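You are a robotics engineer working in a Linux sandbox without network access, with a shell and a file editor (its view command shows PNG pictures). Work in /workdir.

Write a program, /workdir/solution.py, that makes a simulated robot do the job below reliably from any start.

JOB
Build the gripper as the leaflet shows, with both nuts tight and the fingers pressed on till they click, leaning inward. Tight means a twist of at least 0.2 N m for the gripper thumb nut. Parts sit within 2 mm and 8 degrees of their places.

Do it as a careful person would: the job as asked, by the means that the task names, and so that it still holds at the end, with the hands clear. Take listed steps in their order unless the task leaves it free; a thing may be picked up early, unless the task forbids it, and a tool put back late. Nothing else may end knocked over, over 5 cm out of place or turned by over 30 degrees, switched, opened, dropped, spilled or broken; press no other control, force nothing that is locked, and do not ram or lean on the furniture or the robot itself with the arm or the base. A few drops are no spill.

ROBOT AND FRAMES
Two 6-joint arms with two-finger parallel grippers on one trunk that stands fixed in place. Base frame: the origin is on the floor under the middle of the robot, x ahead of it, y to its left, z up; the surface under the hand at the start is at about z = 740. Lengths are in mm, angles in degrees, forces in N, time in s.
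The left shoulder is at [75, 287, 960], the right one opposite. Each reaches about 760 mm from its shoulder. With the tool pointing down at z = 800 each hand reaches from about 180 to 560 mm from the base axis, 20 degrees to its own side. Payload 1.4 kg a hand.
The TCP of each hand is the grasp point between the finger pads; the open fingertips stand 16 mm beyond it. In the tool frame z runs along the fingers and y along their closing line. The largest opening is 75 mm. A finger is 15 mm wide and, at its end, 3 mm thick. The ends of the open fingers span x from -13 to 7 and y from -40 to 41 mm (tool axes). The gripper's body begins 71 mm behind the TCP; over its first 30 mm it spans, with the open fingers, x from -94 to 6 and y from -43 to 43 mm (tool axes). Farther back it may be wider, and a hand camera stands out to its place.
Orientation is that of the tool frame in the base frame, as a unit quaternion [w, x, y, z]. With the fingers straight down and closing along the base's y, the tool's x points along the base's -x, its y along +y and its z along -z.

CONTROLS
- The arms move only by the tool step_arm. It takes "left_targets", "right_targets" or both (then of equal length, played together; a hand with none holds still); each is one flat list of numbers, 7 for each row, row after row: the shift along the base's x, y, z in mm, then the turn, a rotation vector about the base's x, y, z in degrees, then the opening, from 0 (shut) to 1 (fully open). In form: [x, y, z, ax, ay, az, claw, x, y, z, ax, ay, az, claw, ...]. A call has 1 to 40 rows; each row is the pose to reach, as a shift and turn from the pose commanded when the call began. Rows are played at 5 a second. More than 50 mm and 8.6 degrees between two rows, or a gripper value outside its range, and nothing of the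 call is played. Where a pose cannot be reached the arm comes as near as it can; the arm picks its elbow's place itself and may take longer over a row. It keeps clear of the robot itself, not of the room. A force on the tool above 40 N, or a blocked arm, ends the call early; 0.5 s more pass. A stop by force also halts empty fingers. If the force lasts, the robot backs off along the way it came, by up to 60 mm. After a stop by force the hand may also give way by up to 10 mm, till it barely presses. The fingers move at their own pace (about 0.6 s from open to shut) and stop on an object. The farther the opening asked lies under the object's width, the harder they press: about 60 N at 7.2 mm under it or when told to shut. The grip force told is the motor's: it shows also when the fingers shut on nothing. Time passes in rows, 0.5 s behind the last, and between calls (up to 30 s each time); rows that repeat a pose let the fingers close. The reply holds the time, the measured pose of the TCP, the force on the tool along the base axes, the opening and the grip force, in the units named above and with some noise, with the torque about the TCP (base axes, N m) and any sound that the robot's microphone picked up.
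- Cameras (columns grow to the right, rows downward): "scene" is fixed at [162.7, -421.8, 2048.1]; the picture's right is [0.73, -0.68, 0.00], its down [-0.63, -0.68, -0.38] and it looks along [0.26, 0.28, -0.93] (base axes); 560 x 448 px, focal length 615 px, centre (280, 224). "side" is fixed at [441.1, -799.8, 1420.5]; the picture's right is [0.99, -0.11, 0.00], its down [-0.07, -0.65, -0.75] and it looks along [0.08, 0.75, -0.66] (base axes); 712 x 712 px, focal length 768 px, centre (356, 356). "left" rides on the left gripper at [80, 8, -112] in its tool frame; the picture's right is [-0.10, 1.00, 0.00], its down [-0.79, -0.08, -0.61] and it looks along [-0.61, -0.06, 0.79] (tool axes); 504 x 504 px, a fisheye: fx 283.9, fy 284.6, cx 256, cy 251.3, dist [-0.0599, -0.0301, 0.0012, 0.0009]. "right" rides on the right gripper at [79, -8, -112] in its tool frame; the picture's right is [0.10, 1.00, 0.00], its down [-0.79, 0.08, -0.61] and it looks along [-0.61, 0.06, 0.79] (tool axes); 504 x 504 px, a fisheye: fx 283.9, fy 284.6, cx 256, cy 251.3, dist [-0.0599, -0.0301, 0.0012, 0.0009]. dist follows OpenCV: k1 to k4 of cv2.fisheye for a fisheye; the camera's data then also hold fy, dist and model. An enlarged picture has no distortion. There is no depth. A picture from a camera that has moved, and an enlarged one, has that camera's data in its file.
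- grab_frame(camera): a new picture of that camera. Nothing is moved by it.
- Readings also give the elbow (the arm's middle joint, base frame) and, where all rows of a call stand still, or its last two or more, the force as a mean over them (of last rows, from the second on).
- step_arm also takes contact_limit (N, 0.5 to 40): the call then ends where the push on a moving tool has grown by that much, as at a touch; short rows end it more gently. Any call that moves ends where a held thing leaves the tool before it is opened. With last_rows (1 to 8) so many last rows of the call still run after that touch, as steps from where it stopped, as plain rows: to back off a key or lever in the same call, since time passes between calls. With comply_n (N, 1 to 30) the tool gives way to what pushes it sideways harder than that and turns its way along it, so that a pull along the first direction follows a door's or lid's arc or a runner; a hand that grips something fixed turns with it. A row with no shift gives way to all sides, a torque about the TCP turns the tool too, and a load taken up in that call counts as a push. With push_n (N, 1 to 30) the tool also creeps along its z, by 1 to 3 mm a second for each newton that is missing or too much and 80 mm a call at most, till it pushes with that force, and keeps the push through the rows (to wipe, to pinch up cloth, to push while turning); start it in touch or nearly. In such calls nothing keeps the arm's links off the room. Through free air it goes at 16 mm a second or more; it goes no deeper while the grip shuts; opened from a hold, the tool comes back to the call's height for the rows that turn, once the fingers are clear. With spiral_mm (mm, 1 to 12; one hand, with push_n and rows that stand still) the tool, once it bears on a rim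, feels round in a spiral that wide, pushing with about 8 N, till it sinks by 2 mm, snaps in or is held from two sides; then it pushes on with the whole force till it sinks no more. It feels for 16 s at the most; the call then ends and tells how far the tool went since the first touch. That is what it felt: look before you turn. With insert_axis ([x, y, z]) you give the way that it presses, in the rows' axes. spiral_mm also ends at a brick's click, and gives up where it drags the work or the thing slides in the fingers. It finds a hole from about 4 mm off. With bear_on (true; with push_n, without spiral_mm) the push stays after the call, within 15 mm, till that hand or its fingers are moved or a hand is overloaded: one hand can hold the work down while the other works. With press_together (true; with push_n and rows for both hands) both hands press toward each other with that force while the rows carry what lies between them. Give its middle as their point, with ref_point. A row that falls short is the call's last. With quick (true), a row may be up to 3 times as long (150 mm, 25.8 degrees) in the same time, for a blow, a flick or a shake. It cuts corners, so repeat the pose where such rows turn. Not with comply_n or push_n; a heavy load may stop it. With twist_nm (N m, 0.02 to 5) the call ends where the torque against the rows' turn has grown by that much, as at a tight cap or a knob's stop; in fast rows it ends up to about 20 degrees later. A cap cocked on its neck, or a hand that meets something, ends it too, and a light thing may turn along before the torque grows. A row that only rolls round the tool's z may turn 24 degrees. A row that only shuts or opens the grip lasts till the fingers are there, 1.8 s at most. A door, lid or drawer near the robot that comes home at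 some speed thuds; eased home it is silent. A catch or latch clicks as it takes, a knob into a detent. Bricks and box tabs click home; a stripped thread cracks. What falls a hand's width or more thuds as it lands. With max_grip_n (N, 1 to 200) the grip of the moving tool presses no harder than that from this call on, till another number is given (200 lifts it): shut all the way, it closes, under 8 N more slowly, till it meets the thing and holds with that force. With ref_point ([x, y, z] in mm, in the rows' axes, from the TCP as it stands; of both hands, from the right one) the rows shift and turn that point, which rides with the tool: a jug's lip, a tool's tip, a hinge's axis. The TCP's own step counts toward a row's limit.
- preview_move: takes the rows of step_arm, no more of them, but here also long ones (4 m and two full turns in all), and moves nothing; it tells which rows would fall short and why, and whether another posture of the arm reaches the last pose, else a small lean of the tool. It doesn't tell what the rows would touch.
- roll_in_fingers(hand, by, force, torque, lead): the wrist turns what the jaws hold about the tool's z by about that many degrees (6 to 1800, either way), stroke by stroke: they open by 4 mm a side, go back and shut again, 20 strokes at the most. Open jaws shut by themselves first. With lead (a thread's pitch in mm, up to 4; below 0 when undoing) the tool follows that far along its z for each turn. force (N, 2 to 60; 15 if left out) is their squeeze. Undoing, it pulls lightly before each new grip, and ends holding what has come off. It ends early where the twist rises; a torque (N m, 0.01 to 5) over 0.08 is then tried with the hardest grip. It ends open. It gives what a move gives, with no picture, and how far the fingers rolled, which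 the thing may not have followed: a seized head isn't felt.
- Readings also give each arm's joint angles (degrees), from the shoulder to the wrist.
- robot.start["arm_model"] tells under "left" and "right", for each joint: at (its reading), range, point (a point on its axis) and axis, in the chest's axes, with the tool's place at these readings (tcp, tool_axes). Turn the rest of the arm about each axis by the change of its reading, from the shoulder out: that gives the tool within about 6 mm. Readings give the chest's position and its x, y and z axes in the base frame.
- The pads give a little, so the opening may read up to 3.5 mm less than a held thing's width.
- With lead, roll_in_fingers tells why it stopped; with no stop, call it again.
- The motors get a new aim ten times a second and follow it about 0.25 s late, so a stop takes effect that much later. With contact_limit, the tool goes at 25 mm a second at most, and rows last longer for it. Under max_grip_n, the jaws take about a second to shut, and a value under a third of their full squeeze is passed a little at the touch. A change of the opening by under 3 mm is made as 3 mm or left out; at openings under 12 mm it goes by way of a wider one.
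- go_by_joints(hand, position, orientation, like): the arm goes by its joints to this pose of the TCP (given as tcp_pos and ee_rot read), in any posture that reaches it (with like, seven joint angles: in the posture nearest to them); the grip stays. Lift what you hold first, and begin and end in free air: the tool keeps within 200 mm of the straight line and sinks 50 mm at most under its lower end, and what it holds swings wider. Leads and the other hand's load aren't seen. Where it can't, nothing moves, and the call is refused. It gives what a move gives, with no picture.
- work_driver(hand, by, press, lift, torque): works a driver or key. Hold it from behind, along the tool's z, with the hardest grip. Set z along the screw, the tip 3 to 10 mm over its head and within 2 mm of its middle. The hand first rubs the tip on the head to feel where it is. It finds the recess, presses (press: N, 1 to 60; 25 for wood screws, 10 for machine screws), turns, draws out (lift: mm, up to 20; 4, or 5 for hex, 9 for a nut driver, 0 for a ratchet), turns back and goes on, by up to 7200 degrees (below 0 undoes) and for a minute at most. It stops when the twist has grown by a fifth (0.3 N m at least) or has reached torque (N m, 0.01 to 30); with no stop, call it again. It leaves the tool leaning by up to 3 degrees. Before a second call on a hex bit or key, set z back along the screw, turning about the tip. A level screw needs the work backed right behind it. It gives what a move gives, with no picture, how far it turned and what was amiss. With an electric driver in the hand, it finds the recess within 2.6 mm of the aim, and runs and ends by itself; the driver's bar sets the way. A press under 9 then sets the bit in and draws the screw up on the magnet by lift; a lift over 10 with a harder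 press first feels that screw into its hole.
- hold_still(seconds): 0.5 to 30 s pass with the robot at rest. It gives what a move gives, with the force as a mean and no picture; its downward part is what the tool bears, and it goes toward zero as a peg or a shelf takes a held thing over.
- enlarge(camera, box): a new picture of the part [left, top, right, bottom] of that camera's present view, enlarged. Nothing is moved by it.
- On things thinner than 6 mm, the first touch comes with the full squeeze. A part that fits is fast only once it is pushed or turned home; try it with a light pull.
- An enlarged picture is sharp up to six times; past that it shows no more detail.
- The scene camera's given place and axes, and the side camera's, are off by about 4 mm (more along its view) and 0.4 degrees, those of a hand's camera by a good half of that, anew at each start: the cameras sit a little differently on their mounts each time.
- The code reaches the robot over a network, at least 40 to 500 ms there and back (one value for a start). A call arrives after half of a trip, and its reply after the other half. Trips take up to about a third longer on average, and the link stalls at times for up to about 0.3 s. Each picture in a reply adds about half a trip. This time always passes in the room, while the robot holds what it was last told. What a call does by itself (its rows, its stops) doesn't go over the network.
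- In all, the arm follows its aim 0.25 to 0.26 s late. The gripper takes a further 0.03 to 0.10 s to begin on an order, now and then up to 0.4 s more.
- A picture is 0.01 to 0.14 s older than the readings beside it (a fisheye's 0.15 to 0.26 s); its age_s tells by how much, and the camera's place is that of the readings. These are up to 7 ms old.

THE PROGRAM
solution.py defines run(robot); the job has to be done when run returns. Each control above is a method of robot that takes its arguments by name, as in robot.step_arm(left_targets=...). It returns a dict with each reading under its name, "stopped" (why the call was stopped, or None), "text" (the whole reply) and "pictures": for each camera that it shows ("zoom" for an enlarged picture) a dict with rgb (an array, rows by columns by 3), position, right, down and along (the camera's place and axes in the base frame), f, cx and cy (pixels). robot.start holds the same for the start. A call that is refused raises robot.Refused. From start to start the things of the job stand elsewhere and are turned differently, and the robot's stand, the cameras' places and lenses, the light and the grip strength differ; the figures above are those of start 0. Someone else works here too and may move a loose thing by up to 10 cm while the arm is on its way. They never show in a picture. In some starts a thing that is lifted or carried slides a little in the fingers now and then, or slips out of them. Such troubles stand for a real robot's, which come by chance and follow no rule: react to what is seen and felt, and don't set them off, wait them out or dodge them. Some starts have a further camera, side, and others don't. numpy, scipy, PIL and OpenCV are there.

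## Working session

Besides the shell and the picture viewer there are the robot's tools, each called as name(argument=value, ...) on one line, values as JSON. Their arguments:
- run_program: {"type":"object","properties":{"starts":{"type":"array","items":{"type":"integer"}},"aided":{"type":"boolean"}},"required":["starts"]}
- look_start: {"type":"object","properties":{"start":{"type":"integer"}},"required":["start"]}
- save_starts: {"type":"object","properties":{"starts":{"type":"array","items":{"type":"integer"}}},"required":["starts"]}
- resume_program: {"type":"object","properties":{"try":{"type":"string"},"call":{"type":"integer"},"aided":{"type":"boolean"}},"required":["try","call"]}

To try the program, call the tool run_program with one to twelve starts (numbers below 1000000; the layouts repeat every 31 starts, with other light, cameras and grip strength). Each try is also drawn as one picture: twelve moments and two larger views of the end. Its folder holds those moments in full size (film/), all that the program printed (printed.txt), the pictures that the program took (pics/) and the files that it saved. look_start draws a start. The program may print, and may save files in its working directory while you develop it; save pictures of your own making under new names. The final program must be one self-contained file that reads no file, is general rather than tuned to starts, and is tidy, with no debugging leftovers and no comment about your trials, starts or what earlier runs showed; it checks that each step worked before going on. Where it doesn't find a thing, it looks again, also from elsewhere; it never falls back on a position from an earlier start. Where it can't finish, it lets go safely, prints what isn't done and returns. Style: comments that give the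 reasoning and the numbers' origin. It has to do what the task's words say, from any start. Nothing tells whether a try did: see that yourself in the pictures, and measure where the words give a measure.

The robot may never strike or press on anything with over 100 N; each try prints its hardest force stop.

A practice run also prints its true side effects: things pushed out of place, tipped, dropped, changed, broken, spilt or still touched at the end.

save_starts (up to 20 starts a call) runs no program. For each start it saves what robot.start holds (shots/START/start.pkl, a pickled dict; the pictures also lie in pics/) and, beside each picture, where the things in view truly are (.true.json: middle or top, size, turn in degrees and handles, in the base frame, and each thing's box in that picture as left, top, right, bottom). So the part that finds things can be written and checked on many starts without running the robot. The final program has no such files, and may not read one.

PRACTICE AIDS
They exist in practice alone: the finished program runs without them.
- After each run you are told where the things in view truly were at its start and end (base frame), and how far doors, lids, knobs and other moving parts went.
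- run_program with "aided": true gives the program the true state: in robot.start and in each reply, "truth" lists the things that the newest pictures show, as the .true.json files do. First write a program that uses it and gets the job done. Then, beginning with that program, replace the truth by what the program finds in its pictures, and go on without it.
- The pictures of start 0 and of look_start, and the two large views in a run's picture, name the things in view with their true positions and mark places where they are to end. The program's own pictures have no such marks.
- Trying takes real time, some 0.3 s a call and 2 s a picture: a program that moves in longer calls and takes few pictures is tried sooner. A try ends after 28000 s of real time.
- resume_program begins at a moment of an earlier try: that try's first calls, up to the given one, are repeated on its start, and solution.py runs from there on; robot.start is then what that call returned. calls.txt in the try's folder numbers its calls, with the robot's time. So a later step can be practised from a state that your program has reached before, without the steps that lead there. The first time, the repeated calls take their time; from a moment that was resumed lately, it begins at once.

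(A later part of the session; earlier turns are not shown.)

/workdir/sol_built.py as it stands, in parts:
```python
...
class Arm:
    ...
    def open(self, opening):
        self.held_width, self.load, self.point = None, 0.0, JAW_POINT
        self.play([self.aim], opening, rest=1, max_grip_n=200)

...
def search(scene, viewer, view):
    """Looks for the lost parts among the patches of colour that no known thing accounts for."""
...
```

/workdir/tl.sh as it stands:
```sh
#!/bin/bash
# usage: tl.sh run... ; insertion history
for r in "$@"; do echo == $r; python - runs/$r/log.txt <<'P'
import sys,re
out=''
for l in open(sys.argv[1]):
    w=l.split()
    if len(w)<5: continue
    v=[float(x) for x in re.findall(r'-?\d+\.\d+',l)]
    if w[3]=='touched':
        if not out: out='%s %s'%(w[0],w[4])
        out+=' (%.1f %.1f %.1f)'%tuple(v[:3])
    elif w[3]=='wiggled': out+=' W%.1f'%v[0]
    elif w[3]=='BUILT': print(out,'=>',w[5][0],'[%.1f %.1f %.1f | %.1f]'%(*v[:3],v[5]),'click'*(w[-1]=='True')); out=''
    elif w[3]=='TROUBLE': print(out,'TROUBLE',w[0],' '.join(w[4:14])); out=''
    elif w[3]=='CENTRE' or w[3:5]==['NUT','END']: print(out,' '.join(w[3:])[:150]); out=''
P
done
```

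```bash
cd /workdir; ./tl.sh 037_start1017 037_start1020 037_start1041 037_start1045 037_start1019 | cut -c1-330
```

```text
== 037_start1017
176 servo (0.9 -0.9 26.0) W17.4 (-0.3 0.1 2.4) => T [-0.3 0.4 -0.0 | 0.0] 
257 spacer (-0.8 0.2 1.6) => T [0.2 0.2 0.1 | 0.1] 
327 spacer (-1.0 -0.0 1.9) => T [0.1 0.1 0.0 | -0.1] 
433 frame (0.3 -0.2 24.0) W19.8 (0.1 0.6 1.2) => T [-0.0 -0.1 0.1 | -0.0] 
506 pinion (1.1 -0.6 0.1) => T [0.6 -0.4 0.2 | -0.2] 
567 slider (0.8 0.1 0.1) => T [0.6 -0.1 0.0 | 0.0] 
619 slider (-0.3 0.7 9.9) W8.9 (0.6 0.8 -0.3) TROUBLE 633 a slider has left its guide
717 slider (0.8 -0.4 -0.5) TROUBLE 724 a slider has left its guide
803 slider (-0.4 0.1 -0.3) => T [-0.2 0.1 -0.0 | -0.1] 
 TROUBLE 872 it slipped out of the fingers
 TROUBLE 918 it slipped out of the fingers
985 cover (-0.8 -2.0 18.7) W10.5 (0.9 0.7 2.8) => T [0.2 1.2 0.4 | -0.3] 
1059 nut (-1.4 -1.6 3.1) NUT END [0.05 0.22 -7.12] 2208.72 body [319.19 -1.13] 87.07
1221 nut (-1.4 -1.8 4.8) W6.0 (0.3 0.6 -1.6) NUT END [0.20 0.23 -8.03] 2200.92 body [324.33 -3.58] 78.99
1395 finger (-0.7 -0.3 0.1) => T [-0.5 -0.7 -0.2 | -0.2] click
1509 finger (0.2 -0.1 0.7) => T [0.3 -0.4 -0.1 | 0.0] click
1589 tip (0.6 -0.7 0.8) => T [0.2 0.4 0.1 | 0.0] 
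1659 tip (-0.6 -0.8 17.7) W5.8 (-0.0 0.3 -1.9) => T [0.1 0.2 0.0 | -0.2] 
 CENTRE -0.72 [array([ 16.76, -0.22, 111.71]), array([-17.81, -0.51, 111.9 ])]
== 037_start1020
173 servo (0.4 -0.9 0.1) => T [0.3 0.5 -0.8 | -0.4] 
 TROUBLE 188 the spacer isn't where it was
279 spacer (-0.2 -0.2 -0.0) => T [-0.2 -0.1 0.0 | 0.1] 
352 spacer (1.3 0.3 -0.4) => T [0.1 0.4 0.0 | 0.0] 
468 frame (0.1 0.0 0.2) => T [0.1 0.1 -0.0 | 0.0] 
537 pinion (1.5 -0.2 -0.4) => T [0.5 0.2 0.1 | -0.1] 
601 slider (-0.6 -0.3 -0.8) => T [-0.3 0.1 0.0 | 0.1] 
670 slider (0.3 -0.9 -0.3) => T [0.1 -0.4 0.1 | -0.5] 
780 cover (0.1 0.8 5.6) W6.6 (0.3 0.5 -0.9) => T [0.1 0.1 0.0 | -0.3] 
844 nut (1.2 2.1 4.8) W0.2 (1.2 3.0 4.7) W-0.3 (0.3 2.3 4.7) W0.1 (-0.7 -0.4 -1.0) NUT END [-0.04 -0.15 -7.46] 2213.98 body [317.48 -0.02] -89.85
1053 nut (0.6 2.5 4.8) W-0.4 (0.0 -0.3 -0.8) NUT END [0.02 -0.04 -7.62] 2194.83 body [316.66 1.27] -91.19
1245 finger (0.1 -0.3 -0.1) => T [0.2 -0.6 -0.1 | 0.1] click
1367 finger (1.2 2.5 13.5) W0.0 (0.9 -0.3 1.2) => T [0.2 -0.1 -0.0 | -0.0] click
1453 tip (-0.0 0.1 20.1) W9.8 (-0.2 1.9 0.3) => T [0.3 0.5 0.4 | -0.1] 
1537 tip (1.6 2.2 22.9) W-0.1 (0.4 -0.7 21.7) W8.3 (1.4 2.2 2.2) => T [0.3 -1.5 9.1 | 0.9] 
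 => T [-0.5 1.0 4.6 | 1.0] 
1614 tip (0.6 2.0 2.3) => T [0.0 0.1 0.1 | -0.2] 
 CENTRE 1.29 [array([ 16.99, 0.48, 112.77]), array([-21.58, 0.07, 112.26])]
 CENTRE -0.42 [array([ 15.56, 0.49, 112.81]), array([-19.6 , -0.01, 112.09])]
== 037_start1041
166 servo (0.2 -0.2 0.5) => T [0.1 0.2 -0.0 | 0.1] 
237 spacer (1.0 0.3 -0.3) => T [0.1 0.3 -0.0 | 0.1] 
 TROUBLE 247 the spacer isn't where it was
320 spacer (0.1 1.4 48.1) W12.7 (-0.8 -2.0 -1.2) => T [-0.4 0.1 -0.0 | 0.0] 
455 frame (-0.0 -0.0 -0.0) => T [0.0 -0.0 0.0 | -0.1] 
515 pinion (0.5 -0.6 -0.6) => T [0.0 -0.2 0.0 | -0.1] 
572 slider (-0.0 1.4 10.2) W1.5 (1.2 -1.7 9.7) W0.4 (1.1 -2.9 9.7) W0.1 (-0.1 -0.7 9.2) W7.2 (2.4 0.2 1.0) => T [1.1 0.9 -0.2 | -2.2] 
690 slider (0.4 -0.5 -0.7) => T [0.2 -0.2 0.0 | 0.3] 
791 cover (0.5 1.6 19.0) W0.0 (1.1 1.4 19.3) W-0.0 (0.4 2.3 19.3) W-0.1 (2.0 1.8 20.1) W-0.3 (1.7 1.4 19.5) W-0.4 (1.9 1.9 20.2) W0.3 (1.4 1.9 19.7) W0.1 (2.3 1.8 19.8) W0.1 (1.0 2.5 19.7) W-0.3 (1.7 3.1 19.8) W-0.4 (1.4 2.8 19.6) W14.7 (0.2 -0.7 1.8) => T [0.3 -0.2 -0.0 | -0.1] 
1034 nut (1.1 0.7 4.6) W5.5 (-0.4 -0.4 -1.0) NUT END [-0.07 -0.36 -7.55] 2194.76 body [312.75 9.03] 85.44
1329 nut (-0.1 -1.1 -1.0) NUT END [-0.11 -0.47 -8.51] 2203.19 body [313.47 9.19] 84.56
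1543 finger (0.3 0.2 12.4) W10.4 (-0.0 -0.5 1.4) => T [-0.3 -0.4 -0.1 | 0.5] click
1732 finger (0.1 0.1 0.9) => T [0.4 -0.3 -0.0 | -0.3] click
1804 tip (1.9 0.9 20.5) W-0.2 (1.2 1.9 20.5) W-0.4 (1.9 1.2 20.5) W-0.2 (0.2 0.1 20.0) W15.2 (0.3 -0.5 -0.2) => T [-0.0 0.1 0.1 | -0.1] 
1937 tip (1.1 0.1 20.6) W8.0 (0.3 1.8 0.5) => T [0.4 -0.3 0.3 | 0.2] 
 CENTRE -2.28 [array([ 16.66, -0.56, 111.69]), array([-14.79, -1.08, 111.52])]
 CENTRE -0.55 [array([ 18.59, -0.63, 111.78]), array([-16.31, -1.17, 111.53])]
== 037_start1045
175 servo (0.1 -1.2 2.4) => T [-0.2 -0.1 0.1 | -0.3] 
244 spacer (-0.6 0.6 1.3) => T [0.2 0.2 0.0 | 0.1] 
317 spacer (0.3 0.2 0.7) => T [0.1 -0.0 0.0 | -0.1] 
425 frame (0.4 -0.4 23.1) W19.5 (0.2 0.3 -0.3) => T [0.1 -0.1 0.0 | -0.0] 
502 pinion (1.0 -0.3 -0.8) => T [0.1 0.1 0.0 | 0.7] 
560 slider (-0.4 -0.3 -0.2) => T [-0.2 -0.2 0.1 | 0.1] 
622 slider (0.4 -0.4 -0.4) => T [0.2 -0.2 0.0 | 0.3] 
732 cover (-0.4 0.1 -0.4) => T [-0.2 -0.1 -0.0 | 0.1] 
796 nut (-0.5 0.1 -0.4) NUT END [0.03 0.15 -7.19] 2194.35 body [313.11 -5.55] 87.77
955 nut (0.1 0.1 -0.3) NUT END [0.07 0.07 -7.30] 2217.58 body [314.06 -6.68] 84.53
1160 finger (-0.1 -1.0 13.3) W-0.2 (-0.1 0.5 0.4) => T [-0.0 -0.2 -0.1 | -0.7] click
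1314 finger (-0.3 -0.5 0.3) => T [-0.0 -0.2 -0.1 | 0.2] click
1382 tip (-1.4 -1.0 19.0) W0.3 (0.6 0.1 17.4) W15.2 (0.3 -2.5 -0.9) => T [-0.8 -2.3 -0.2 | -0.0] 
 => T [-0.5 0.6 0.2 | -0.3] 
1499 tip (0.2 0.2 -1.5) => T [0.3 0.1 -0.0 | 0.1] 
 CENTRE -2.14 [array([ 15.12, 0.3 , 111.97]), array([-16.6 , -0.4 , 111.57])]
 CENTRE -0.54 [array([ 16.94, 0.23, 112.07]), array([-17.98, -0.45, 111.58])]
== 037_start1019
171 servo (0.1 0.4 0.8) => T [0.0 0.1 0.0 | 0.0] 
237 spacer (0.6 0.9 1.8) => T [0.1 -0.1 0.0 | -0.0] 
307 spacer (0.0 -0.1 0.8) => T [-0.1 -0.2 -0.0 | -0.1] 
423 frame (0.1 0.1 0.2) => T [-0.7 1.4 -0.4 | -0.1] 
489 pinion (1.5 -0.6 8.4) W9.5 (0.4 1.1 -1.1) => T [-0.2 0.6 -0.1 | -0.1] 
562 slider (1.2 -0.6 -0.1) => T [0.9 -0.4 0.1 | -0.8] 
628 slider (0.6 -0.7 0.1) => T [0.2 -0.1 0.0 | 0.1] 
 TROUBLE 653 it slipped out of the fingers
778 cover (0.7 -0.1 18.0) W-0.0 (-0.6 -0.4 18.4) W15.0 (-0.9 0.7 -0.7) => T [-0.4 0.2 0.0 | -0.2] 
862 nut (1.5 -0.2 4.3) W-0.0 (-0.9 0.7 -1.4) NUT END [0.18 0.38 -7.52] 2232.77 body [296.30 3.97] 60.01
 TROUBLE 1020 it slipped out of the fingers
1091 nut (-0.0 1.0 -0.0) NUT END [0.22 0.25 -6.04] 2219.13 body [297.45 2.65] 56.49
1282 finger (0.1 -0.1 -0.8) => T [-0.7 -1.1 -0.3 | -0.3] click
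1450 finger (0.8 -0.9 -0.2) => T [0.2 -0.2 -0.0 | 0.1] click
1522 tip (1.9 2.9 -10.8) => T [2.6 4.4 0.1 | 0.6] 
 => T [0.9 2.2 1.6 | 0.6] 
1607 tip (0.1 -1.6 2.9) => T [0.6 0.8 -0.0 | 0.1] 
1682 tip (0.5 0.0 18.2) W14.1 (-0.0 0.4 -1.4) => T [0.6 0.2 -0.0 | 0.5] 
 CENTRE 0.42 [array([ 19.95, 0.31, 110.82]), array([-16.9 , -0.29, 111.7 ])]
```

```bash
cd /workdir; cat > pk.py <<'E'
import sys,re,numpy as np
R={'servo':43,'spacer':18,'frame':20,'pinion':18,'slider':36,'cover':17,'nut':20,'finger':36,'tip':24}
def vec(s): return np.array(list(map(float,s.split())))
def pecks(run):
    moves=[];out=[];upd=np.zeros(3)
    for l in open('runs/%s/log.txt'%run):
        c=int(l.split()[0]) if l[0].isdigit() else 0
        m=re.search(r' ([lr]) at \[(.*?)\] moved \[(.*?)\] aim\+ \[(.*?)\] lead \[(.*?)\] p (\S+)',l)
        if m: moves.append((c,m[1],vec(m[2]),vec(m[3]),vec(m[4]),vec(m[5]),float(m[6]))); upd=np.zeros(3); continue
        m=re.search(r' m\d+ (\w+) \+\d+ (held)? ?q .*? d \[(.*?)\]',l)
        if m: upd+=vec(m[3])[:3]*(1 if m[2] else -1); continue
        m=re.search(r'touched (\w+) \[(.*?)\]',l)
        if m:
            name,miss=m[1],vec(m[2])[:3]; p=miss-upd; tr=[]
            for mv in moves[::-1][:22]:
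                tr.append((mv[0],p.copy(),mv[6],mv[4],mv[5])); p=p-(mv[3][:3]+np.cross(np.radians(mv[3][3:]),[0,0,-R[name]]))
            out.append((c,name,moves[-1][1],miss,upd.copy(),tr[::-1]))
    return out
if __name__=='__main__':
    np.set_printoptions(precision=1,suppress=True,linewidth=250,floatmode='fixed')
    a,b=map(int,sys.argv[2:4])
    for c,name,h,miss,upd,tr in pecks(sys.argv[1]):
        if a<=c<=b:
            print(c,name,h,'miss',miss,'upd',upd)
            print('    ',' '.join('(%.1f %.1f %.1f)'%tuple(t[1]) for t in tr[-14:]))
E
python pk.py 037_start1041 780 980; python pk.py 037_start1022 1400 1600
```

```text
791 cover r miss [ 0.5  1.6 19.0] upd [-0.0 -0.2 -0.3]
     (2.6 3.1 26.3) (1.7 2.0 24.9) (0.1 0.2 24.0) (0.1 0.5 22.5) (0.4 0.8 20.9) (0.4 0.8 20.8) (0.4 1.0 20.7) (0.4 1.1 20.7) (0.3 1.1 20.5) (0.4 1.2 20.3) (0.4 1.2 20.4) (0.3 1.2 20.2) (0.4 1.2 19.6) (0.5 1.8 19.3)
807 cover r miss [ 1.1  1.4 19.3] upd [-0.2 -0.5  0.3]
     (3.9 4.3 19.2) (2.7 3.4 20.1) (2.6 1.9 23.7) (2.8 2.0 23.9) (2.4 1.4 21.8) (2.4 1.5 21.8) (1.3 1.8 20.9) (1.2 1.6 20.0) (1.1 1.7 19.8) (1.0 1.9 19.8) (1.2 1.6 19.4) (1.4 1.9 19.0) (1.5 1.8 19.0) (1.3 1.9 18.9)
822 cover r miss [ 0.4  2.3 19.3] upd [-0.5  0.6  0.2]
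     (3.5 3.1 18.8) (3.5 3.1 18.9) (2.5 2.5 19.6) (1.6 1.6 23.3) (1.5 1.5 22.7) (1.5 1.8 22.7) (1.8 2.4 22.6) (1.6 2.1 21.1) (1.0 1.7 20.1) (1.0 1.5 19.2) (1.1 1.5 19.3) (0.9 1.8 19.2) (1.0 1.7 19.1) (0.9 1.7 19.1)
838 cover r miss [ 2.0  1.8 20.1] upd [ 0.0 -0.1  0.2]
     (2.3 5.6 18.9) (2.0 5.1 19.9) (1.0 4.1 23.2) (-0.5 1.3 22.1) (-0.3 1.4 21.9) (-0.4 1.5 21.5) (1.3 2.0 20.9) (0.9 1.1 21.2) (1.0 0.9 19.7) (1.7 1.9 19.8) (1.7 1.9 20.0) (2.0 1.6 20.0) (2.0 1.7 19.9) (2.0 1.8 19.8)
852 cover r miss [ 1.7  1.4 19.5] upd [ 0.3  0.2 -0.0]
     (3.2 3.1 19.5) (4.6 3.6 19.8) (4.3 3.4 19.8) (3.9 2.9 21.0) (2.5 1.7 24.7) (2.7 1.7 24.2) (1.8 1.3 23.2) (1.3 0.9 20.8) (1.5 1.1 20.7) (1.9 0.9 20.7) (2.0 1.2 20.5) (1.9 1.2 20.5) (1.5 1.1 19.5) (1.5 1.2 19.6)
868 cover r miss [ 1.9  1.9 20.2] upd [-0.2 -0.1 -0.0]
     (3.1 4.4 19.9) (2.1 3.6 21.1) (2.1 3.1 22.8) (1.2 1.3 22.6) (1.8 2.9 22.6) (1.6 2.8 22.7) (1.1 1.3 21.6) (1.3 1.8 20.9) (1.3 1.9 20.9) (1.4 2.0 20.9) (1.7 1.9 20.7) (1.8 2.2 20.6) (2.1 1.8 20.3) (2.1 2.0 20.3)
903 cover r miss [ 1.4  1.9 19.7] upd [ 0.0 -0.5  0.4]
     (2.3 2.1 23.0) (0.9 0.0 22.4) (0.5 0.5 22.9) (1.8 2.5 23.4) (1.1 1.7 22.8) (0.8 2.5 22.5) (1.0 2.5 22.4) (1.1 2.5 21.4) (1.0 2.5 20.6) (1.2 2.2 20.1) (1.3 2.7 20.2) (1.3 2.3 19.4) (1.3 2.4 19.3) (1.4 2.4 19.3)
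921 cover r miss [ 2.3  1.8 19.8] upd [-0.2  0.0 -0.1]
     (1.7 2.3 24.4) (2.1 2.7 21.4) (0.5 0.3 21.8) (2.2 2.5 23.9) (2.1 2.1 22.7) (2.3 1.8 22.5) (0.8 -0.7 20.3) (1.3 0.8 20.7) (1.5 1.2 19.8) (2.0 1.0 19.7) (2.1 1.5 19.7) (2.2 1.4 19.6) (2.5 1.8 19.8) (2.5 1.8 19.9)
936 cover r miss [ 1.0  2.5 19.7] upd [-0.0 -0.1  0.2]
     (4.1 4.4 19.3) (4.2 4.1 20.0) (1.7 1.2 21.7) (2.6 2.9 26.7) (2.6 2.6 25.9) (1.5 1.4 23.5) (1.0 1.2 20.7) (1.1 1.3 20.6) (1.1 1.3 20.5) (0.9 1.5 20.3) (1.0 1.4 20.2) (0.6 2.7 19.9) (0.9 2.4 19.5) (1.1 2.5 19.5)
950 cover r miss [ 1.7  3.1 19.8] upd [ 0.6  0.6 -0.0]
     (2.3 3.7 19.4) (3.0 3.8 19.5) (2.2 2.8 20.2) (2.6 3.4 24.6) (2.0 1.8 24.1) (1.3 0.7 20.5) (1.5 0.7 20.8) (1.5 0.7 20.6) (1.3 0.9 20.4) (2.1 1.9 20.1) (2.3 2.1 20.1) (2.0 1.3 20.3) (1.2 2.2 19.9) (1.1 2.5 19.8)
969 cover r miss [ 1.4  2.8 19.6] upd [-0.1  0.8 -0.6]
     (2.5 1.8 22.7) (1.6 0.7 22.7) (1.8 1.0 21.1) (2.3 1.2 21.0) (1.4 0.6 21.1) (0.8 2.4 21.2) (0.7 2.4 21.2) (0.5 2.5 20.9) (1.2 2.1 21.0) (1.3 2.1 20.7) (1.3 2.1 20.6) (1.6 2.1 20.6) (1.4 2.0 20.4) (1.4 2.0 20.2)
978 cover r miss [ 0.2 -0.7  1.8] upd [ 0.0  0.1 -0.0]
     (2.0 3.8 19.8) (2.1 3.8 19.5) (2.1 3.8 19.4) (2.4 3.8 19.4) (2.3 3.7 19.2) (2.3 3.7 19.0) (-0.1 -1.1 4.4) (-0.2 -1.2 3.7) (0.1 -1.1 3.6) (0.1 -1.1 3.6) (0.1 -0.9 3.5) (-0.0 -1.1 2.6) (-0.0 -1.1 2.3) (0.2 -0.8 1.9)
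1409 finger r miss [ 1.6  2.1 13.8] upd [0.6 0.8 0.3]
     (0.8 1.1 19.3) (1.5 1.2 15.5) (0.2 -1.0 15.1) (0.5 -0.7 15.4) (1.0 -0.0 15.4) (1.1 -0.2 15.4) (1.5 1.3 14.7) (1.8 0.9 14.3) (1.8 1.1 14.2) (1.2 1.4 14.0) (1.3 1.5 13.9) (1.1 1.5 13.8) (0.9 1.2 13.7) (1.0 1.3 13.5)
1427 finger r miss [ 1.3  0.6 14.1] upd [-0.0  0.5  0.6]
     (2.2 1.2 17.2) (1.4 1.0 16.2) (1.2 1.0 16.1) (-0.1 0.6 16.2) (-0.9 1.6 15.8) (-0.9 1.3 15.8) (0.6 -0.1 15.7) (0.7 -0.3 15.0) (1.1 -0.1 14.0) (1.0 -0.0 13.9) (1.2 0.0 13.7) (1.3 0.1 13.5) (1.4 0.1 13.6) (1.3 0.1 13.5)
1440 finger r miss [ 0.4  1.4 14.5] upd [0.1 0.4 0.8]
     (2.3 1.8 13.8) (2.3 1.7 13.8) (2.2 1.0 13.5) (1.7 0.5 14.5) (1.5 0.3 15.0) (1.8 1.8 18.6) (0.9 1.1 18.1) (1.0 0.7 14.5) (1.0 0.7 14.3) (0.4 1.1 14.0) (0.3 0.8 13.9) (0.4 0.9 13.8) (0.3 1.0 13.7) (0.3 0.9 13.6)
1456 finger r miss [ 2.3  0.3 14.5] upd [1.0 0.2 0.4]
     (-1.3 1.5 15.2) (-0.4 1.2 15.4) (0.2 1.6 18.0) (-0.4 0.9 16.9) (-0.2 1.1 16.9) (0.5 0.5 16.7) (1.2 0.2 16.3) (1.4 0.7 16.2) (2.1 -0.8 14.8) (1.8 -0.8 14.5) (1.7 -0.3 14.4) (1.4 -0.0 14.4) (1.3 0.0 14.2) (1.3 0.1 14.1)
1473 finger r miss [-0.4  3.0 14.3] upd [-0.2  0.9  0.3]
     (3.4 -1.1 15.5) (2.3 0.6 18.9) (0.5 -1.0 17.1) (0.4 -0.7 16.8) (0.7 -0.4 16.6) (0.6 -0.3 16.6) (0.7 -0.0 16.3) (-0.2 2.0 15.4) (-0.1 2.1 14.9) (-0.5 1.6 14.6) (-0.4 2.1 14.4) (0.1 1.7 14.4) (0.1 2.1 14.3) (-0.2 2.1 14.0)
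1490 finger r miss [ 1.8  1.1 14.3] upd [0.6 0.9 0.6]
     (1.6 3.5 17.9) (0.4 2.0 17.2) (-0.1 1.6 16.0) (-1.3 0.3 15.5) (0.1 1.0 15.2) (0.0 -0.8 14.7) (0.7 -0.4 15.2) (1.6 0.0 14.3) (1.2 -0.2 14.1) (1.4 -0.2 14.1) (1.6 -0.4 14.0) (1.3 -0.2 13.9) (1.2 0.0 13.8) (1.2 0.2 13.7)
1522 finger r miss [ 1.0  0.1 14.2] upd [ 0.4 -1.3  0.3]
     (1.1 0.7 17.5) (2.0 1.8 17.1) (1.4 0.3 16.4) (1.9 0.8 15.9) (1.5 0.8 15.9) (1.3 0.5 15.3) (1.0 0.5 15.2) (0.7 0.6 15.1) (0.3 0.9 15.0) (0.5 1.3 14.8) (0.5 1.4 14.5) (0.5 1.4 14.5) (0.4 1.4 13.9) (0.5 1.4 13.9)
1540 finger r miss [ 0.2  2.0 14.6] upd [-0.7  1.5  0.3]
     (1.4 -0.7 19.7) (2.1 1.3 17.7) (-0.3 -0.8 15.3) (-0.0 -0.4 15.0) (-0.1 -0.2 14.9) (0.6 0.3 15.0) (-0.2 0.3 14.9) (-0.1 0.4 14.8) (0.6 0.8 14.8) (0.4 0.2 14.4) (0.6 0.3 14.4) (0.7 0.4 14.3) (0.8 0.6 14.3) (0.9 0.5 14.2)
1558 finger r miss [ 1.5  1.6 14.2] upd [0.9 1.2 0.3]
     (-0.6 0.3 17.7) (0.1 0.8 17.1) (0.2 1.0 17.0) (-0.0 0.8 17.0) (-0.4 -0.4 17.2) (-0.1 0.1 16.8) (-0.0 0.2 16.1) (0.5 0.8 15.4) (0.6 0.5 14.8) (0.6 0.6 14.8) (0.6 0.6 14.5) (0.6 0.6 14.3) (0.7 0.7 14.2) (0.6 0.4 13.9)
1576 finger r miss [ 1.4  0.8 14.3] upd [0.2 0.8 0.3]
     (1.6 2.1 17.9) (-0.2 1.0 16.9) (-0.3 0.8 16.8) (-0.4 1.1 15.9) (-0.5 1.0 15.9) (-0.6 0.8 16.0) (-0.1 1.6 15.6) (0.8 1.0 15.7) (0.7 0.6 15.0) (0.2 0.3 14.5) (0.2 0.3 14.3) (1.2 -0.2 14.0) (0.9 0.0 14.0) (1.2 0.0 13.9)
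1593 finger r miss [ 0.5  1.7 14.0] upd [-0.2  1.2  0.2]
     (1.2 -1.1 15.8) (1.6 0.0 18.8) (0.5 -0.3 17.0) (0.4 0.0 16.4) (0.4 0.2 15.7) (0.3 0.3 15.0) (0.1 0.5 14.9) (-0.0 0.6 14.9) (0.2 0.9 14.9) (0.4 0.9 14.7) (0.4 0.6 14.6) (0.5 0.6 14.6) (0.5 0.7 14.5) (0.7 0.5 13.7)
```

```bash
cd /workdir; awk '$1>=778 && $1<=824' runs/037_start1041/log.txt | cut -c1-230; grep CHECKPOINT runs/037_start1041/log.txt | head -30
```

```text
778 t856 r1065   m203 cover +0 held q 0.77 n 316 d [-0.01 0.00 -0.01 0.02 -0.16 -0.02] sd [0.06 0.07 0.12] sw 0.4% cpu 0.1
778 t856 r1065   m204 body +7  q 0.64 n 121 d [-0.24 -0.06 0.04 -0.06 0.06 -0.01] sd [0.15 0.13 0.22] sw -0.2% cpu 0.1
779 t857 r1067      r at [314.71 7.06 851.16] moved [-1.47 -1.71 -0.97 -0.24 0.23 -0.01] aim+ [-0.26 -0.48 -1.91] lead [-2.34 -1.31 -3.62] p 0.0 w 57.2 F [-0.60 -0.10 0.30] T [0.01 0.02 -0.01]
780 t858 r1068      r at [314.70 7.35 849.64] moved [-0.01 0.29 -1.51 -0.03 0.14 0.18] aim+ [1.81 1.85 -1.23] lead [-1.03 -0.07 -3.45] p 0.0 w 57.2 F [-0.70 -1.40 -0.30] T [-0.07 0.00 -0.07]
781 t859 r1069      r at [314.99 7.56 848.05] moved [0.29 0.20 -1.59 0.18 -0.17 -0.00] aim+ [0.74 0.22 -0.03] lead [-0.56 -0.10 -1.71] p 0.0 w 57.2 F [-0.40 -1.70 0.30] T [-0.04 0.01 -0.02]
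782 t860 r1071      r at [315.02 7.60 847.94] moved [0.03 0.05 -0.11 -0.01 0.00 0.00] aim+ [0.68 0.09 -0.02] lead [0.03 -0.02 -1.69] p 0.0 w 57.2 F [-0.20 -0.20 -0.10] T [-0.05 0.02 -0.02]
783 t860 r1072      r at [315.03 7.76 847.85] moved [0.00 0.16 -0.09 -0.01 0.02 0.02] aim+ [0.80 0.07 -0.02] lead [0.60 0.17 -1.76] p 0.0 w 57.2 F [-2.10 -1.40 0.00] T [0.00 -0.03 -0.04]
784 t861 r1074      r at [315.01 7.85 847.89] moved [-0.02 0.09 0.04 0.04 0.00 0.00] aim+ [0.93 -0.07 -0.02] lead [1.53 -0.11 -1.75] p 0.0 w 57.2 F [-1.40 -2.00 -0.70] T [-0.03 0.01 0.03]
785 t862 r1077      r at [314.93 7.90 847.67] moved [-0.08 0.05 -0.22 0.02 -0.02 0.01] aim+ [0.49 -0.13 -1.82] lead [1.74 0.06 -3.26] p 0.0 w 57.2 F [-0.10 0.30 0.30] T [-0.13 0.04 -0.02]
786 t863 r1078      r at [314.99 8.00 847.50] moved [0.05 0.10 -0.17 -0.02 0.02 0.01] aim+ [0.59 -0.09 -1.51] lead [2.24 -0.04 -4.72] p 0.9 w 57.2 F [-3.30 -2.70 0.60] T [-0.09 0.02 -0.05]
787 t864 r1080      r at [314.96 7.99 847.54] moved [-0.03 -0.01 0.04 0.01 -0.01 0.01] aim+ [0.56 -0.15 -1.51] lead [2.68 -0.12 -6.19] p 2.3 w 57.2 F [-1.80 -0.20 0.10] T [-0.10 0.04 -0.01]
788 t865 r1082      r at [314.94 7.99 847.34] moved [-0.01 -0.00 -0.20 -0.02 0.01 0.01] aim+ [0.50 -0.13 -1.51] lead [3.09 -0.24 -7.52] p 3.7 w 57.2 F [-0.50 -0.90 2.50] T [-0.16 0.00 -0.06]
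789 t866 r1084      r at [314.98 7.99 846.82] moved [0.03 0.00 -0.52 -0.04 0.02 0.00] aim+ [0.39 -0.10 -1.51] lead [3.35 -0.30 -8.53] p 4.9 w 57.2 F [-2.70 -2.00 3.20] T [-0.03 -0.05 -0.04]
790 t866 r1086      r at [315.17 8.54 846.49] moved [0.20 0.55 -0.32 -0.04 0.14 -0.00] aim+ [0.33 -0.08 -1.51] lead [3.80 -0.59 -10.03] p 5.4 w 57.2 F [-5.10 -4.70 1.80] T [0.14 -0.07 -0.01]
791 t866 r1087   m205 cover +0 held q 0.77 n 301 d [-0.02 0.04 -0.08 -0.40 -0.04 -0.04] sd [0.08 0.14 0.22] sw 0.3% cpu 0.1
791 t866 r1087   m206 body +7  q 0.65 n 95 d [0.02 0.22 0.26 -0.03 -0.04 0.15] sd [0.15 0.13 0.20] sw -0.2% cpu 0.1
791 t866 r1087 touched cover [0.49 1.57 18.98 0.33 -0.56 0.14]
792 t876 r1108      r at [318.58 10.34 846.17] moved [2.11 0.85 0.02 0.27 0.02 -0.44] aim+ [0.00 -0.00 -0.00] lead [0.51 -2.45 -9.92] p 6.8 w 57.2 F [3.30 5.50 5.20] T [-0.09 -0.01 -0.05]
792 t876 r1108 wiggled cover 0.02 [2.60 2.50 19.00]
793 t877 r1110      r at [318.50 10.39 846.38] moved [-0.08 0.04 0.21 0.00 0.05 -0.09] aim+ [1.02 2.32 8.14] lead [1.95 -0.47 -1.99] p 0.0 w 57.2 F [-2.90 -1.30 -0.40] T [-0.07 -0.03 0.02]
794 t878 r1112      r at [317.41 9.54 847.28] moved [-1.09 -0.85 0.89 -0.12 0.26 0.05] aim+ [-1.85 -0.53 12.91] lead [0.87 0.20 10.14] p 0.0 w 57.2 F [0.60 3.30 -2.30] T [-0.01 -0.04 -0.03]
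795 t878 r1114      r at [317.21 8.12 850.89] moved [-0.20 -1.42 3.62 -0.12 -0.09 0.01] aim+ [-0.43 -1.32 3.42] lead [1.43 -0.26 10.18] p 0.0 w 57.2 F [-0.90 -0.20 -2.90] T [0.10 0.02 -0.04]
796 t879 r1115      r at [317.39 8.22 851.09] moved [0.17 0.09 0.20 0.05 -0.06 -0.15] aim+ [-1.20 -0.23 -11.08] lead [0.32 -1.13 -1.04] p 0.0 w 57.2 F [-1.30 -1.90 -0.70] T [-0.01 0.05 0.02]
797 t880 r1115      r at [317.07 7.63 848.99] moved [-0.32 -0.58 -2.10 -0.26 0.21 0.02] aim+ [-0.79 0.04 -2.32] lead [0.13 -0.72 -1.67] p 2.2 w 57.2 F [-2.10 -3.10 -0.60] T [0.03 0.00 0.02]
798 t881 r1116      r at [317.07 7.72 849.02] moved [-0.00 0.08 0.03 0.02 -0.02 -0.01] aim+ [-0.58 0.35 -0.46] lead [-0.25 -0.77 -2.10] p 1.5 w 57.2 F [-1.10 -2.40 0.30] T [-0.01 0.01 0.05]
799 t882 r1117      r at [316.06 8.07 848.13] moved [-1.01 0.36 -0.89 -0.12 0.09 0.07] aim+ [-0.73 0.37 -0.50] lead [0.06 -0.71 -1.79] p 1.9 w 57.2 F [-2.00 -3.00 -0.20] T [-0.01 0.02 0.02]
800 t883 r1118      r at [315.90 7.96 847.13] moved [-0.16 -0.12 -0.99 -0.09 0.07 -0.00] aim+ [0.31 0.14 -1.52] lead [0.43 -0.62 -2.28] p 0.8 w 57.2 F [-1.70 -1.60 0.80] T [0.07 0.03 0.02]
801 t884 r1120      r at [315.87 7.99 846.96] moved [-0.04 0.03 -0.17 -0.01 0.01 0.00] aim+ [0.13 0.21 -1.50] lead [0.57 -0.50 -3.60] p 0.3 w 57.2 F [-1.20 -2.00 1.20] T [0.09 0.02 -0.04]
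802 t884 r1123      r at [315.79 8.20 846.98] moved [-0.08 0.22 0.02 0.05 0.04 0.20] aim+ [0.15 0.18 -1.50] lead [0.31 -0.20 -5.10] p 1.4 w 57.2 F [-0.90 -0.40 1.70] T [0.00 0.04 -0.04]
803 t885 r1125      r at [315.91 7.93 846.57] moved [0.13 -0.27 -0.41 -0.10 0.01 -0.03] aim+ [0.20 0.05 -1.50] lead [0.74 -0.04 -6.30] p 2.9 w 57.2 F [-2.50 -4.30 -0.40] T [0.10 -0.01 -0.01]
804 t886 r1128      r at [316.14 8.21 846.17] moved [0.23 0.28 -0.40 -0.00 0.00 -0.00] aim+ [0.10 0.19 -1.50] lead [0.65 -0.22 -7.41] p 3.8 w 57.2 F [-2.20 -2.80 1.90] T [0.18 0.01 -0.01]
805 t887 r1130      r at [316.21 8.15 846.16] moved [0.07 -0.06 -0.02 -0.01 -0.04 -0.02] aim+ [-0.01 0.06 -1.50] lead [0.49 -0.20 -8.81] p 4.5 w 57.2 F [-1.30 -1.70 3.30] T [0.13 0.03 0.01]
806 t888 r1132      r at [316.06 8.25 846.12] moved [-0.15 0.10 -0.04 0.01 0.03 0.03] aim+ [-0.04 0.06 -1.50] lead [0.27 0.09 -10.28] p 5.8 w 57.2 F [-1.80 -2.00 3.20] T [0.12 0.04 -0.02]
807 t888 r1133   m207 cover +0 held q 0.76 n 302 d [-0.04 0.06 0.40 0.41 0.13 0.04] sd [0.09 0.14 0.22] sw 0.4% cpu 0.1
807 t888 r1133   m208 body +7  q 0.66 n 91 d [0.12 0.58 0.07 0.07 0.07 -0.27] sd [0.16 0.14 0.20] sw -0.2% cpu 0.1
807 t888 r1133 touched cover [1.15 1.41 19.27 0.28 -0.05 0.11]
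808 t897 r1159      r at [318.58 10.15 846.03] moved [1.08 0.44 0.01 -0.17 -0.12 -0.20] aim+ [-0.00 0.00 -0.00] lead [-1.49 -2.00 -10.40] p 7.3 w 57.2 F [3.90 5.10 6.30] T [-0.07 0.00 0.02]
808 t897 r1159 wiggled cover -0.01 [2.27 1.80 19.27]
809 t898 r1161      r at [318.51 10.19 846.22] moved [-0.07 0.03 0.18 -0.07 -0.05 0.05] aim+ [3.02 1.87 8.61] lead [1.58 -0.16 -1.98] p 0.0 w 57.2 F [0.10 -0.40 1.10] T [-0.03 0.00 -0.01]
810 t899 r1163      r at [317.58 9.67 846.87] moved [-0.93 -0.51 0.66 -0.09 0.17 0.06] aim+ [-1.97 -0.12 12.99] lead [0.66 0.26 10.49] p 0.0 w 57.2 F [2.90 4.00 -3.30] T [0.02 -0.07 0.04]
811 t900 r1164      r at [316.66 8.74 850.59] moved [-0.92 -0.94 3.72 -0.07 0.06 0.03] aim+ [-0.81 -0.79 3.64] lead [0.42 0.76 10.63] p 0.0 w 57.2 F [1.90 1.70 -3.00] T [-0.03 -0.05 0.00]
812 t901 r1165      r at [316.63 8.69 849.94] moved [-0.04 -0.05 -0.65 -0.07 -0.01 -0.14] aim+ [-0.43 -0.31 -11.03] lead [0.19 -0.00 0.19] p 0.0 w 57.2 F [-1.40 -1.90 -0.30] T [-0.04 0.01 0.05]
813 t902 r1166      r at [316.56 8.91 849.97] moved [-0.07 0.23 0.02 0.07 -0.01 0.02] aim+ [-0.16 0.04 -1.73] lead [-0.40 -0.17 -1.37] p 0.9 w 57.2 F [-0.10 0.40 -0.30] T [-0.01 0.02 0.03]
814 t902 r1167      r at [316.85 9.52 849.86] moved [0.29 0.60 -0.10 0.16 -0.09 -0.01] aim+ [-0.12 -0.10 -1.74] lead [-0.90 -0.74 -2.89] p 2.3 w 57.2 F [0.30 1.30 -0.30] T [-0.09 0.03 0.03]
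815 t903 r1168      r at [316.72 9.26 848.39] moved [-0.13 -0.26 -1.47 -0.19 0.06 0.01] aim+ [-0.27 -0.42 -1.44] lead [-0.68 -1.35 -3.14] p 3.7 w 57.2 F [-0.90 -1.40 -0.40] T [-0.02 0.02 -0.01]
816 t904 r1169      r at [316.18 8.95 847.33] moved [-0.55 -0.31 -1.05 -0.17 0.20 0.05] aim+ [-1.29 -1.74 0.23] lead [-1.51 -2.04 -2.19] p 2.8 w 57.2 F [-0.50 -1.50 0.20] T [0.01 -0.01 0.04]
817 t905 r1171      r at [316.13 8.71 846.47] moved [-0.04 -0.25 -0.87 -0.09 0.07 0.01] aim+ [1.24 1.34 -1.89] lead [0.05 -0.79 -3.20] p 1.5 w 57.2 F [-2.20 -2.80 -0.30] T [0.08 -0.05 -0.02]
818 t906 r1173      r at [316.28 8.74 846.54] moved [0.14 0.03 0.07 -0.00 -0.04 -0.00] aim+ [0.17 0.04 -1.50] lead [0.04 -0.82 -4.78] p 1.2 w 57.2 F [-1.00 0.00 0.80] T [0.12 -0.05 -0.02]
819 t907 r1176      r at [316.09 9.02 846.45] moved [-0.18 0.28 -0.09 0.03 0.02 0.02] aim+ [0.07 0.02 -1.49] lead [-0.47 -0.57 -6.19] p 2.7 w 57.2 F [-1.30 -1.40 2.10] T [0.08 0.01 -0.07]
820 t907 r1178      r at [316.18 8.96 846.39] moved [0.09 -0.06 -0.06 0.01 -0.01 -0.03] aim+ [0.61 -0.33 -1.51] lead [0.35 -1.22 -7.58] p 4.2 w 57.2 F [-0.80 -1.10 2.30] T [0.09 -0.01 0.02]
821 t908 r1181      r at [316.09 8.95 846.37] moved [-0.09 -0.02 -0.02 0.01 0.01 0.01] aim+ [0.07 -0.06 -1.49] lead [0.41 -1.22 -8.97] p 5.5 w 57.2 F [-1.00 -1.00 1.60] T [0.10 -0.01 -0.01]
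822 t908 r1182   m209 cover +0 held q 0.76 n 295 d [-0.03 -0.04 0.29 0.41 0.24 0.02] sd [0.09 0.14 0.21] sw 0.4% cpu 0.1
822 t908 r1182   m210 body +7  q 0.65 n 99 d [0.48 -0.68 0.09 -0.00 -0.08 0.01] sd [0.15 0.14 0.20] sw -0.2% cpu 0.1
822 t908 r1182 touched cover [0.41 2.34 19.29 0.06 0.42 0.02]
823 t918 r1212      r at [318.15 12.58 845.82] moved [1.03 2.22 0.06 -0.01 0.08 -0.55] aim+ [-0.00 -0.00 0.00] lead [-1.68 -4.27 -8.72] p 6.8 w 57.2 F [3.60 5.30 4.60] T [-0.06 -0.04 -0.02]
823 t918 r1212 wiggled cover -0.10 [1.43 4.56 19.35]
824 t918 r1215      r at [318.00 12.56 846.05] moved [-0.15 -0.02 0.23 -0.07 0.03 -0.02] aim+ [3.21 4.12 6.91] lead [1.20 0.28 -2.06] p 0.0 w 57.2 F [-1.00 -1.30 0.50] T [-0.01 -0.08 0.00]
0 t0 r0 CHECKPOINT 0 step 0 finding the parts
43 t55 r86 CHECKPOINT 43 step 1 servo 1
125 t148 r182 CHECKPOINT 125 held servo
174 t196 r228 CHECKPOINT 174 step 2 spacer 1
198 t223 r251 CHECKPOINT 198 held spacer
245 t265 r298 CHECKPOINT 245 step 3 spacer 2
247 t272 r305 CHECKPOINT 247 trouble
291 t312 r347 CHECKPOINT 291 held spacer
347 t371 r413 CHECKPOINT 347 step 4 frame 1
410 t448 r477 CHECKPOINT 410 held frame
463 t493 r540 CHECKPOINT 463 step 5 pinion 1
485 t520 r560 CHECKPOINT 485 held pinion
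523 t555 r607 CHECKPOINT 523 step 6 slider 1
545 t579 r629 CHECKPOINT 545 held slider
637 t696 r846 CHECKPOINT 637 step 7 slider 2
656 t717 r872 CHECKPOINT 656 held slider
698 t757 r955 CHECKPOINT 698 step 8 cover 1
762 t835 r1038 CHECKPOINT 762 held cover
986 t1118 r1762 CHECKPOINT 986 step 9 nut 1
1006 t1142 r1787 CHECKPOINT 1006 held nut
1043 t1188 r1897 CHECKPOINT 1043 stroke
1053 t1200 r1921 CHECKPOINT 1053 stroke
1064 t1213 r1946 CHECKPOINT 1064 stroke
1075 t1226 r1969 CHECKPOINT 1075 stroke
1083 t1236 r1990 CHECKPOINT 1083 stroke
1093 t1248 r2010 CHECKPOINT 1093 stroke
1102 t1260 r2030 CHECKPOINT 1102 stroke
1111 t1271 r2052 CHECKPOINT 1111 stroke
1121 t1283 r2074 CHECKPOINT 1121 stroke
1130 t1295 r2096 CHECKPOINT 1130 stroke
```

```bash
cd /workdir; cat > jump.py <<'E'
import sys,re,numpy as np
np.set_printoptions(precision=2,suppress=True,linewidth=250,floatmode='fixed')
def vec(s): return np.array(list(map(float,s.split())))
for run in sys.argv[1:]:
    last={};pic=False;J={}
    for l in open('runs/%s/log.txt'%run):
        m=re.search(r' ([lr]) at \[(.*?)\] moved \[(.*?)\] aim\+ \[(.*?)\] lead \[(.*?)\] p (\S+)',l)
        if m:
            h=m[1];at=vec(m[2]);st=at-vec(m[3])[:3]
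            if h in last and pic and abs(at[0]-320)<50 and abs(at[1])<90 and at[2]<900:
                J.setdefault((h,'pressed' if float(m[6])>5 else 'free'),[]).append(st-last[h])
            last[h]=at;pic=False
        elif re.search(r' m\d+ ',l): pic=True
    for k,v in sorted(J.items()): v=np.array(v); print(run,k,len(v),'median',np.median(v,0),'sd',1.48*np.median(np.abs(v-np.median(v,0)),0))
E
python jump.py 037_start1041 037_start1022 037_start1020 037_start1017 037_start1019 037_start1045
```

```text
037_start1041 ('l', 'free') 27 median [-0.18  0.34 -0.34] sd [0.27 0.27 0.33]
037_start1041 ('l', 'pressed') 13 median [ 0.01  0.42 -0.06] sd [0.16 0.10 0.22]
037_start1041 ('r', 'free') 52 median [ 0.63  2.01 -0.95] sd [0.36 0.43 0.44]
037_start1041 ('r', 'pressed') 24 median [ 1.14  1.28 -0.27] sd [0.25 0.44 0.31]
037_start1022 ('l', 'free') 33 median [-0.18  0.11 -0.11] sd [0.37 0.34 0.31]
037_start1022 ('l', 'pressed') 13 median [-0.09  0.26 -0.01] sd [0.16 0.06 0.24]
037_start1022 ('r', 'free') 55 median [0.59 1.40 0.05] sd [0.38 1.05 0.33]
037_start1022 ('r', 'pressed') 37 median [0.85 1.23 0.12] sd [0.37 0.38 0.21]
037_start1020 ('l', 'free') 25 median [-0.12  0.18 -0.19] sd [0.34 0.44 0.34]
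037_start1020 ('l', 'pressed') 8 median [-0.03  0.16  0.22] sd [0.36 0.18 0.26]
037_start1020 ('r', 'free') 39 median [ 0.59  1.23 -0.00] sd [0.30 0.77 0.37]
037_start1020 ('r', 'pressed') 16 median [0.64 0.93 0.24] sd [0.34 0.61 0.26]
037_start1017 ('l', 'free') 40 median [-0.04  0.09 -0.25] sd [0.27 0.27 0.25]
037_start1017 ('l', 'pressed') 12 median [ 0.14  0.14 -0.24] sd [0.20 0.16 0.16]
037_start1017 ('r', 'free') 39 median [-0.81 -1.00  0.26] sd [0.30 0.37 0.50]
037_start1017 ('r', 'pressed') 10 median [-0.60 -1.04 -0.09] sd [0.41 0.50 0.73]
037_start1019 ('l', 'free') 27 median [ 0.04 -0.27 -0.20] sd [0.33 0.34 0.52]
037_start1019 ('l', 'pressed') 8 median [ 0.18 -0.22 -0.14] sd [0.33 0.30 0.50]
037_start1019 ('r', 'free') 26 median [-0.44 -0.42 -0.12] sd [0.49 0.64 1.01]
037_start1019 ('r', 'pressed') 10 median [-0.38 -0.68 -0.26] sd [0.19 0.35 0.52]
037_start1045 ('l', 'free') 24 median [-0.02 -0.02 -0.05] sd [0.33 0.24 0.21]
037_start1045 ('l', 'pressed') 8 median [ 0.12 -0.04  0.06] sd [0.17 0.20 0.22]
037_start1045 ('r', 'free') 38 median [-0.78 -0.74  0.07] sd [0.35 0.50 0.29]
037_start1045 ('r', 'pressed') 10 median [-0.62 -1.07  0.03] sd [0.10 0.15 0.19]
```

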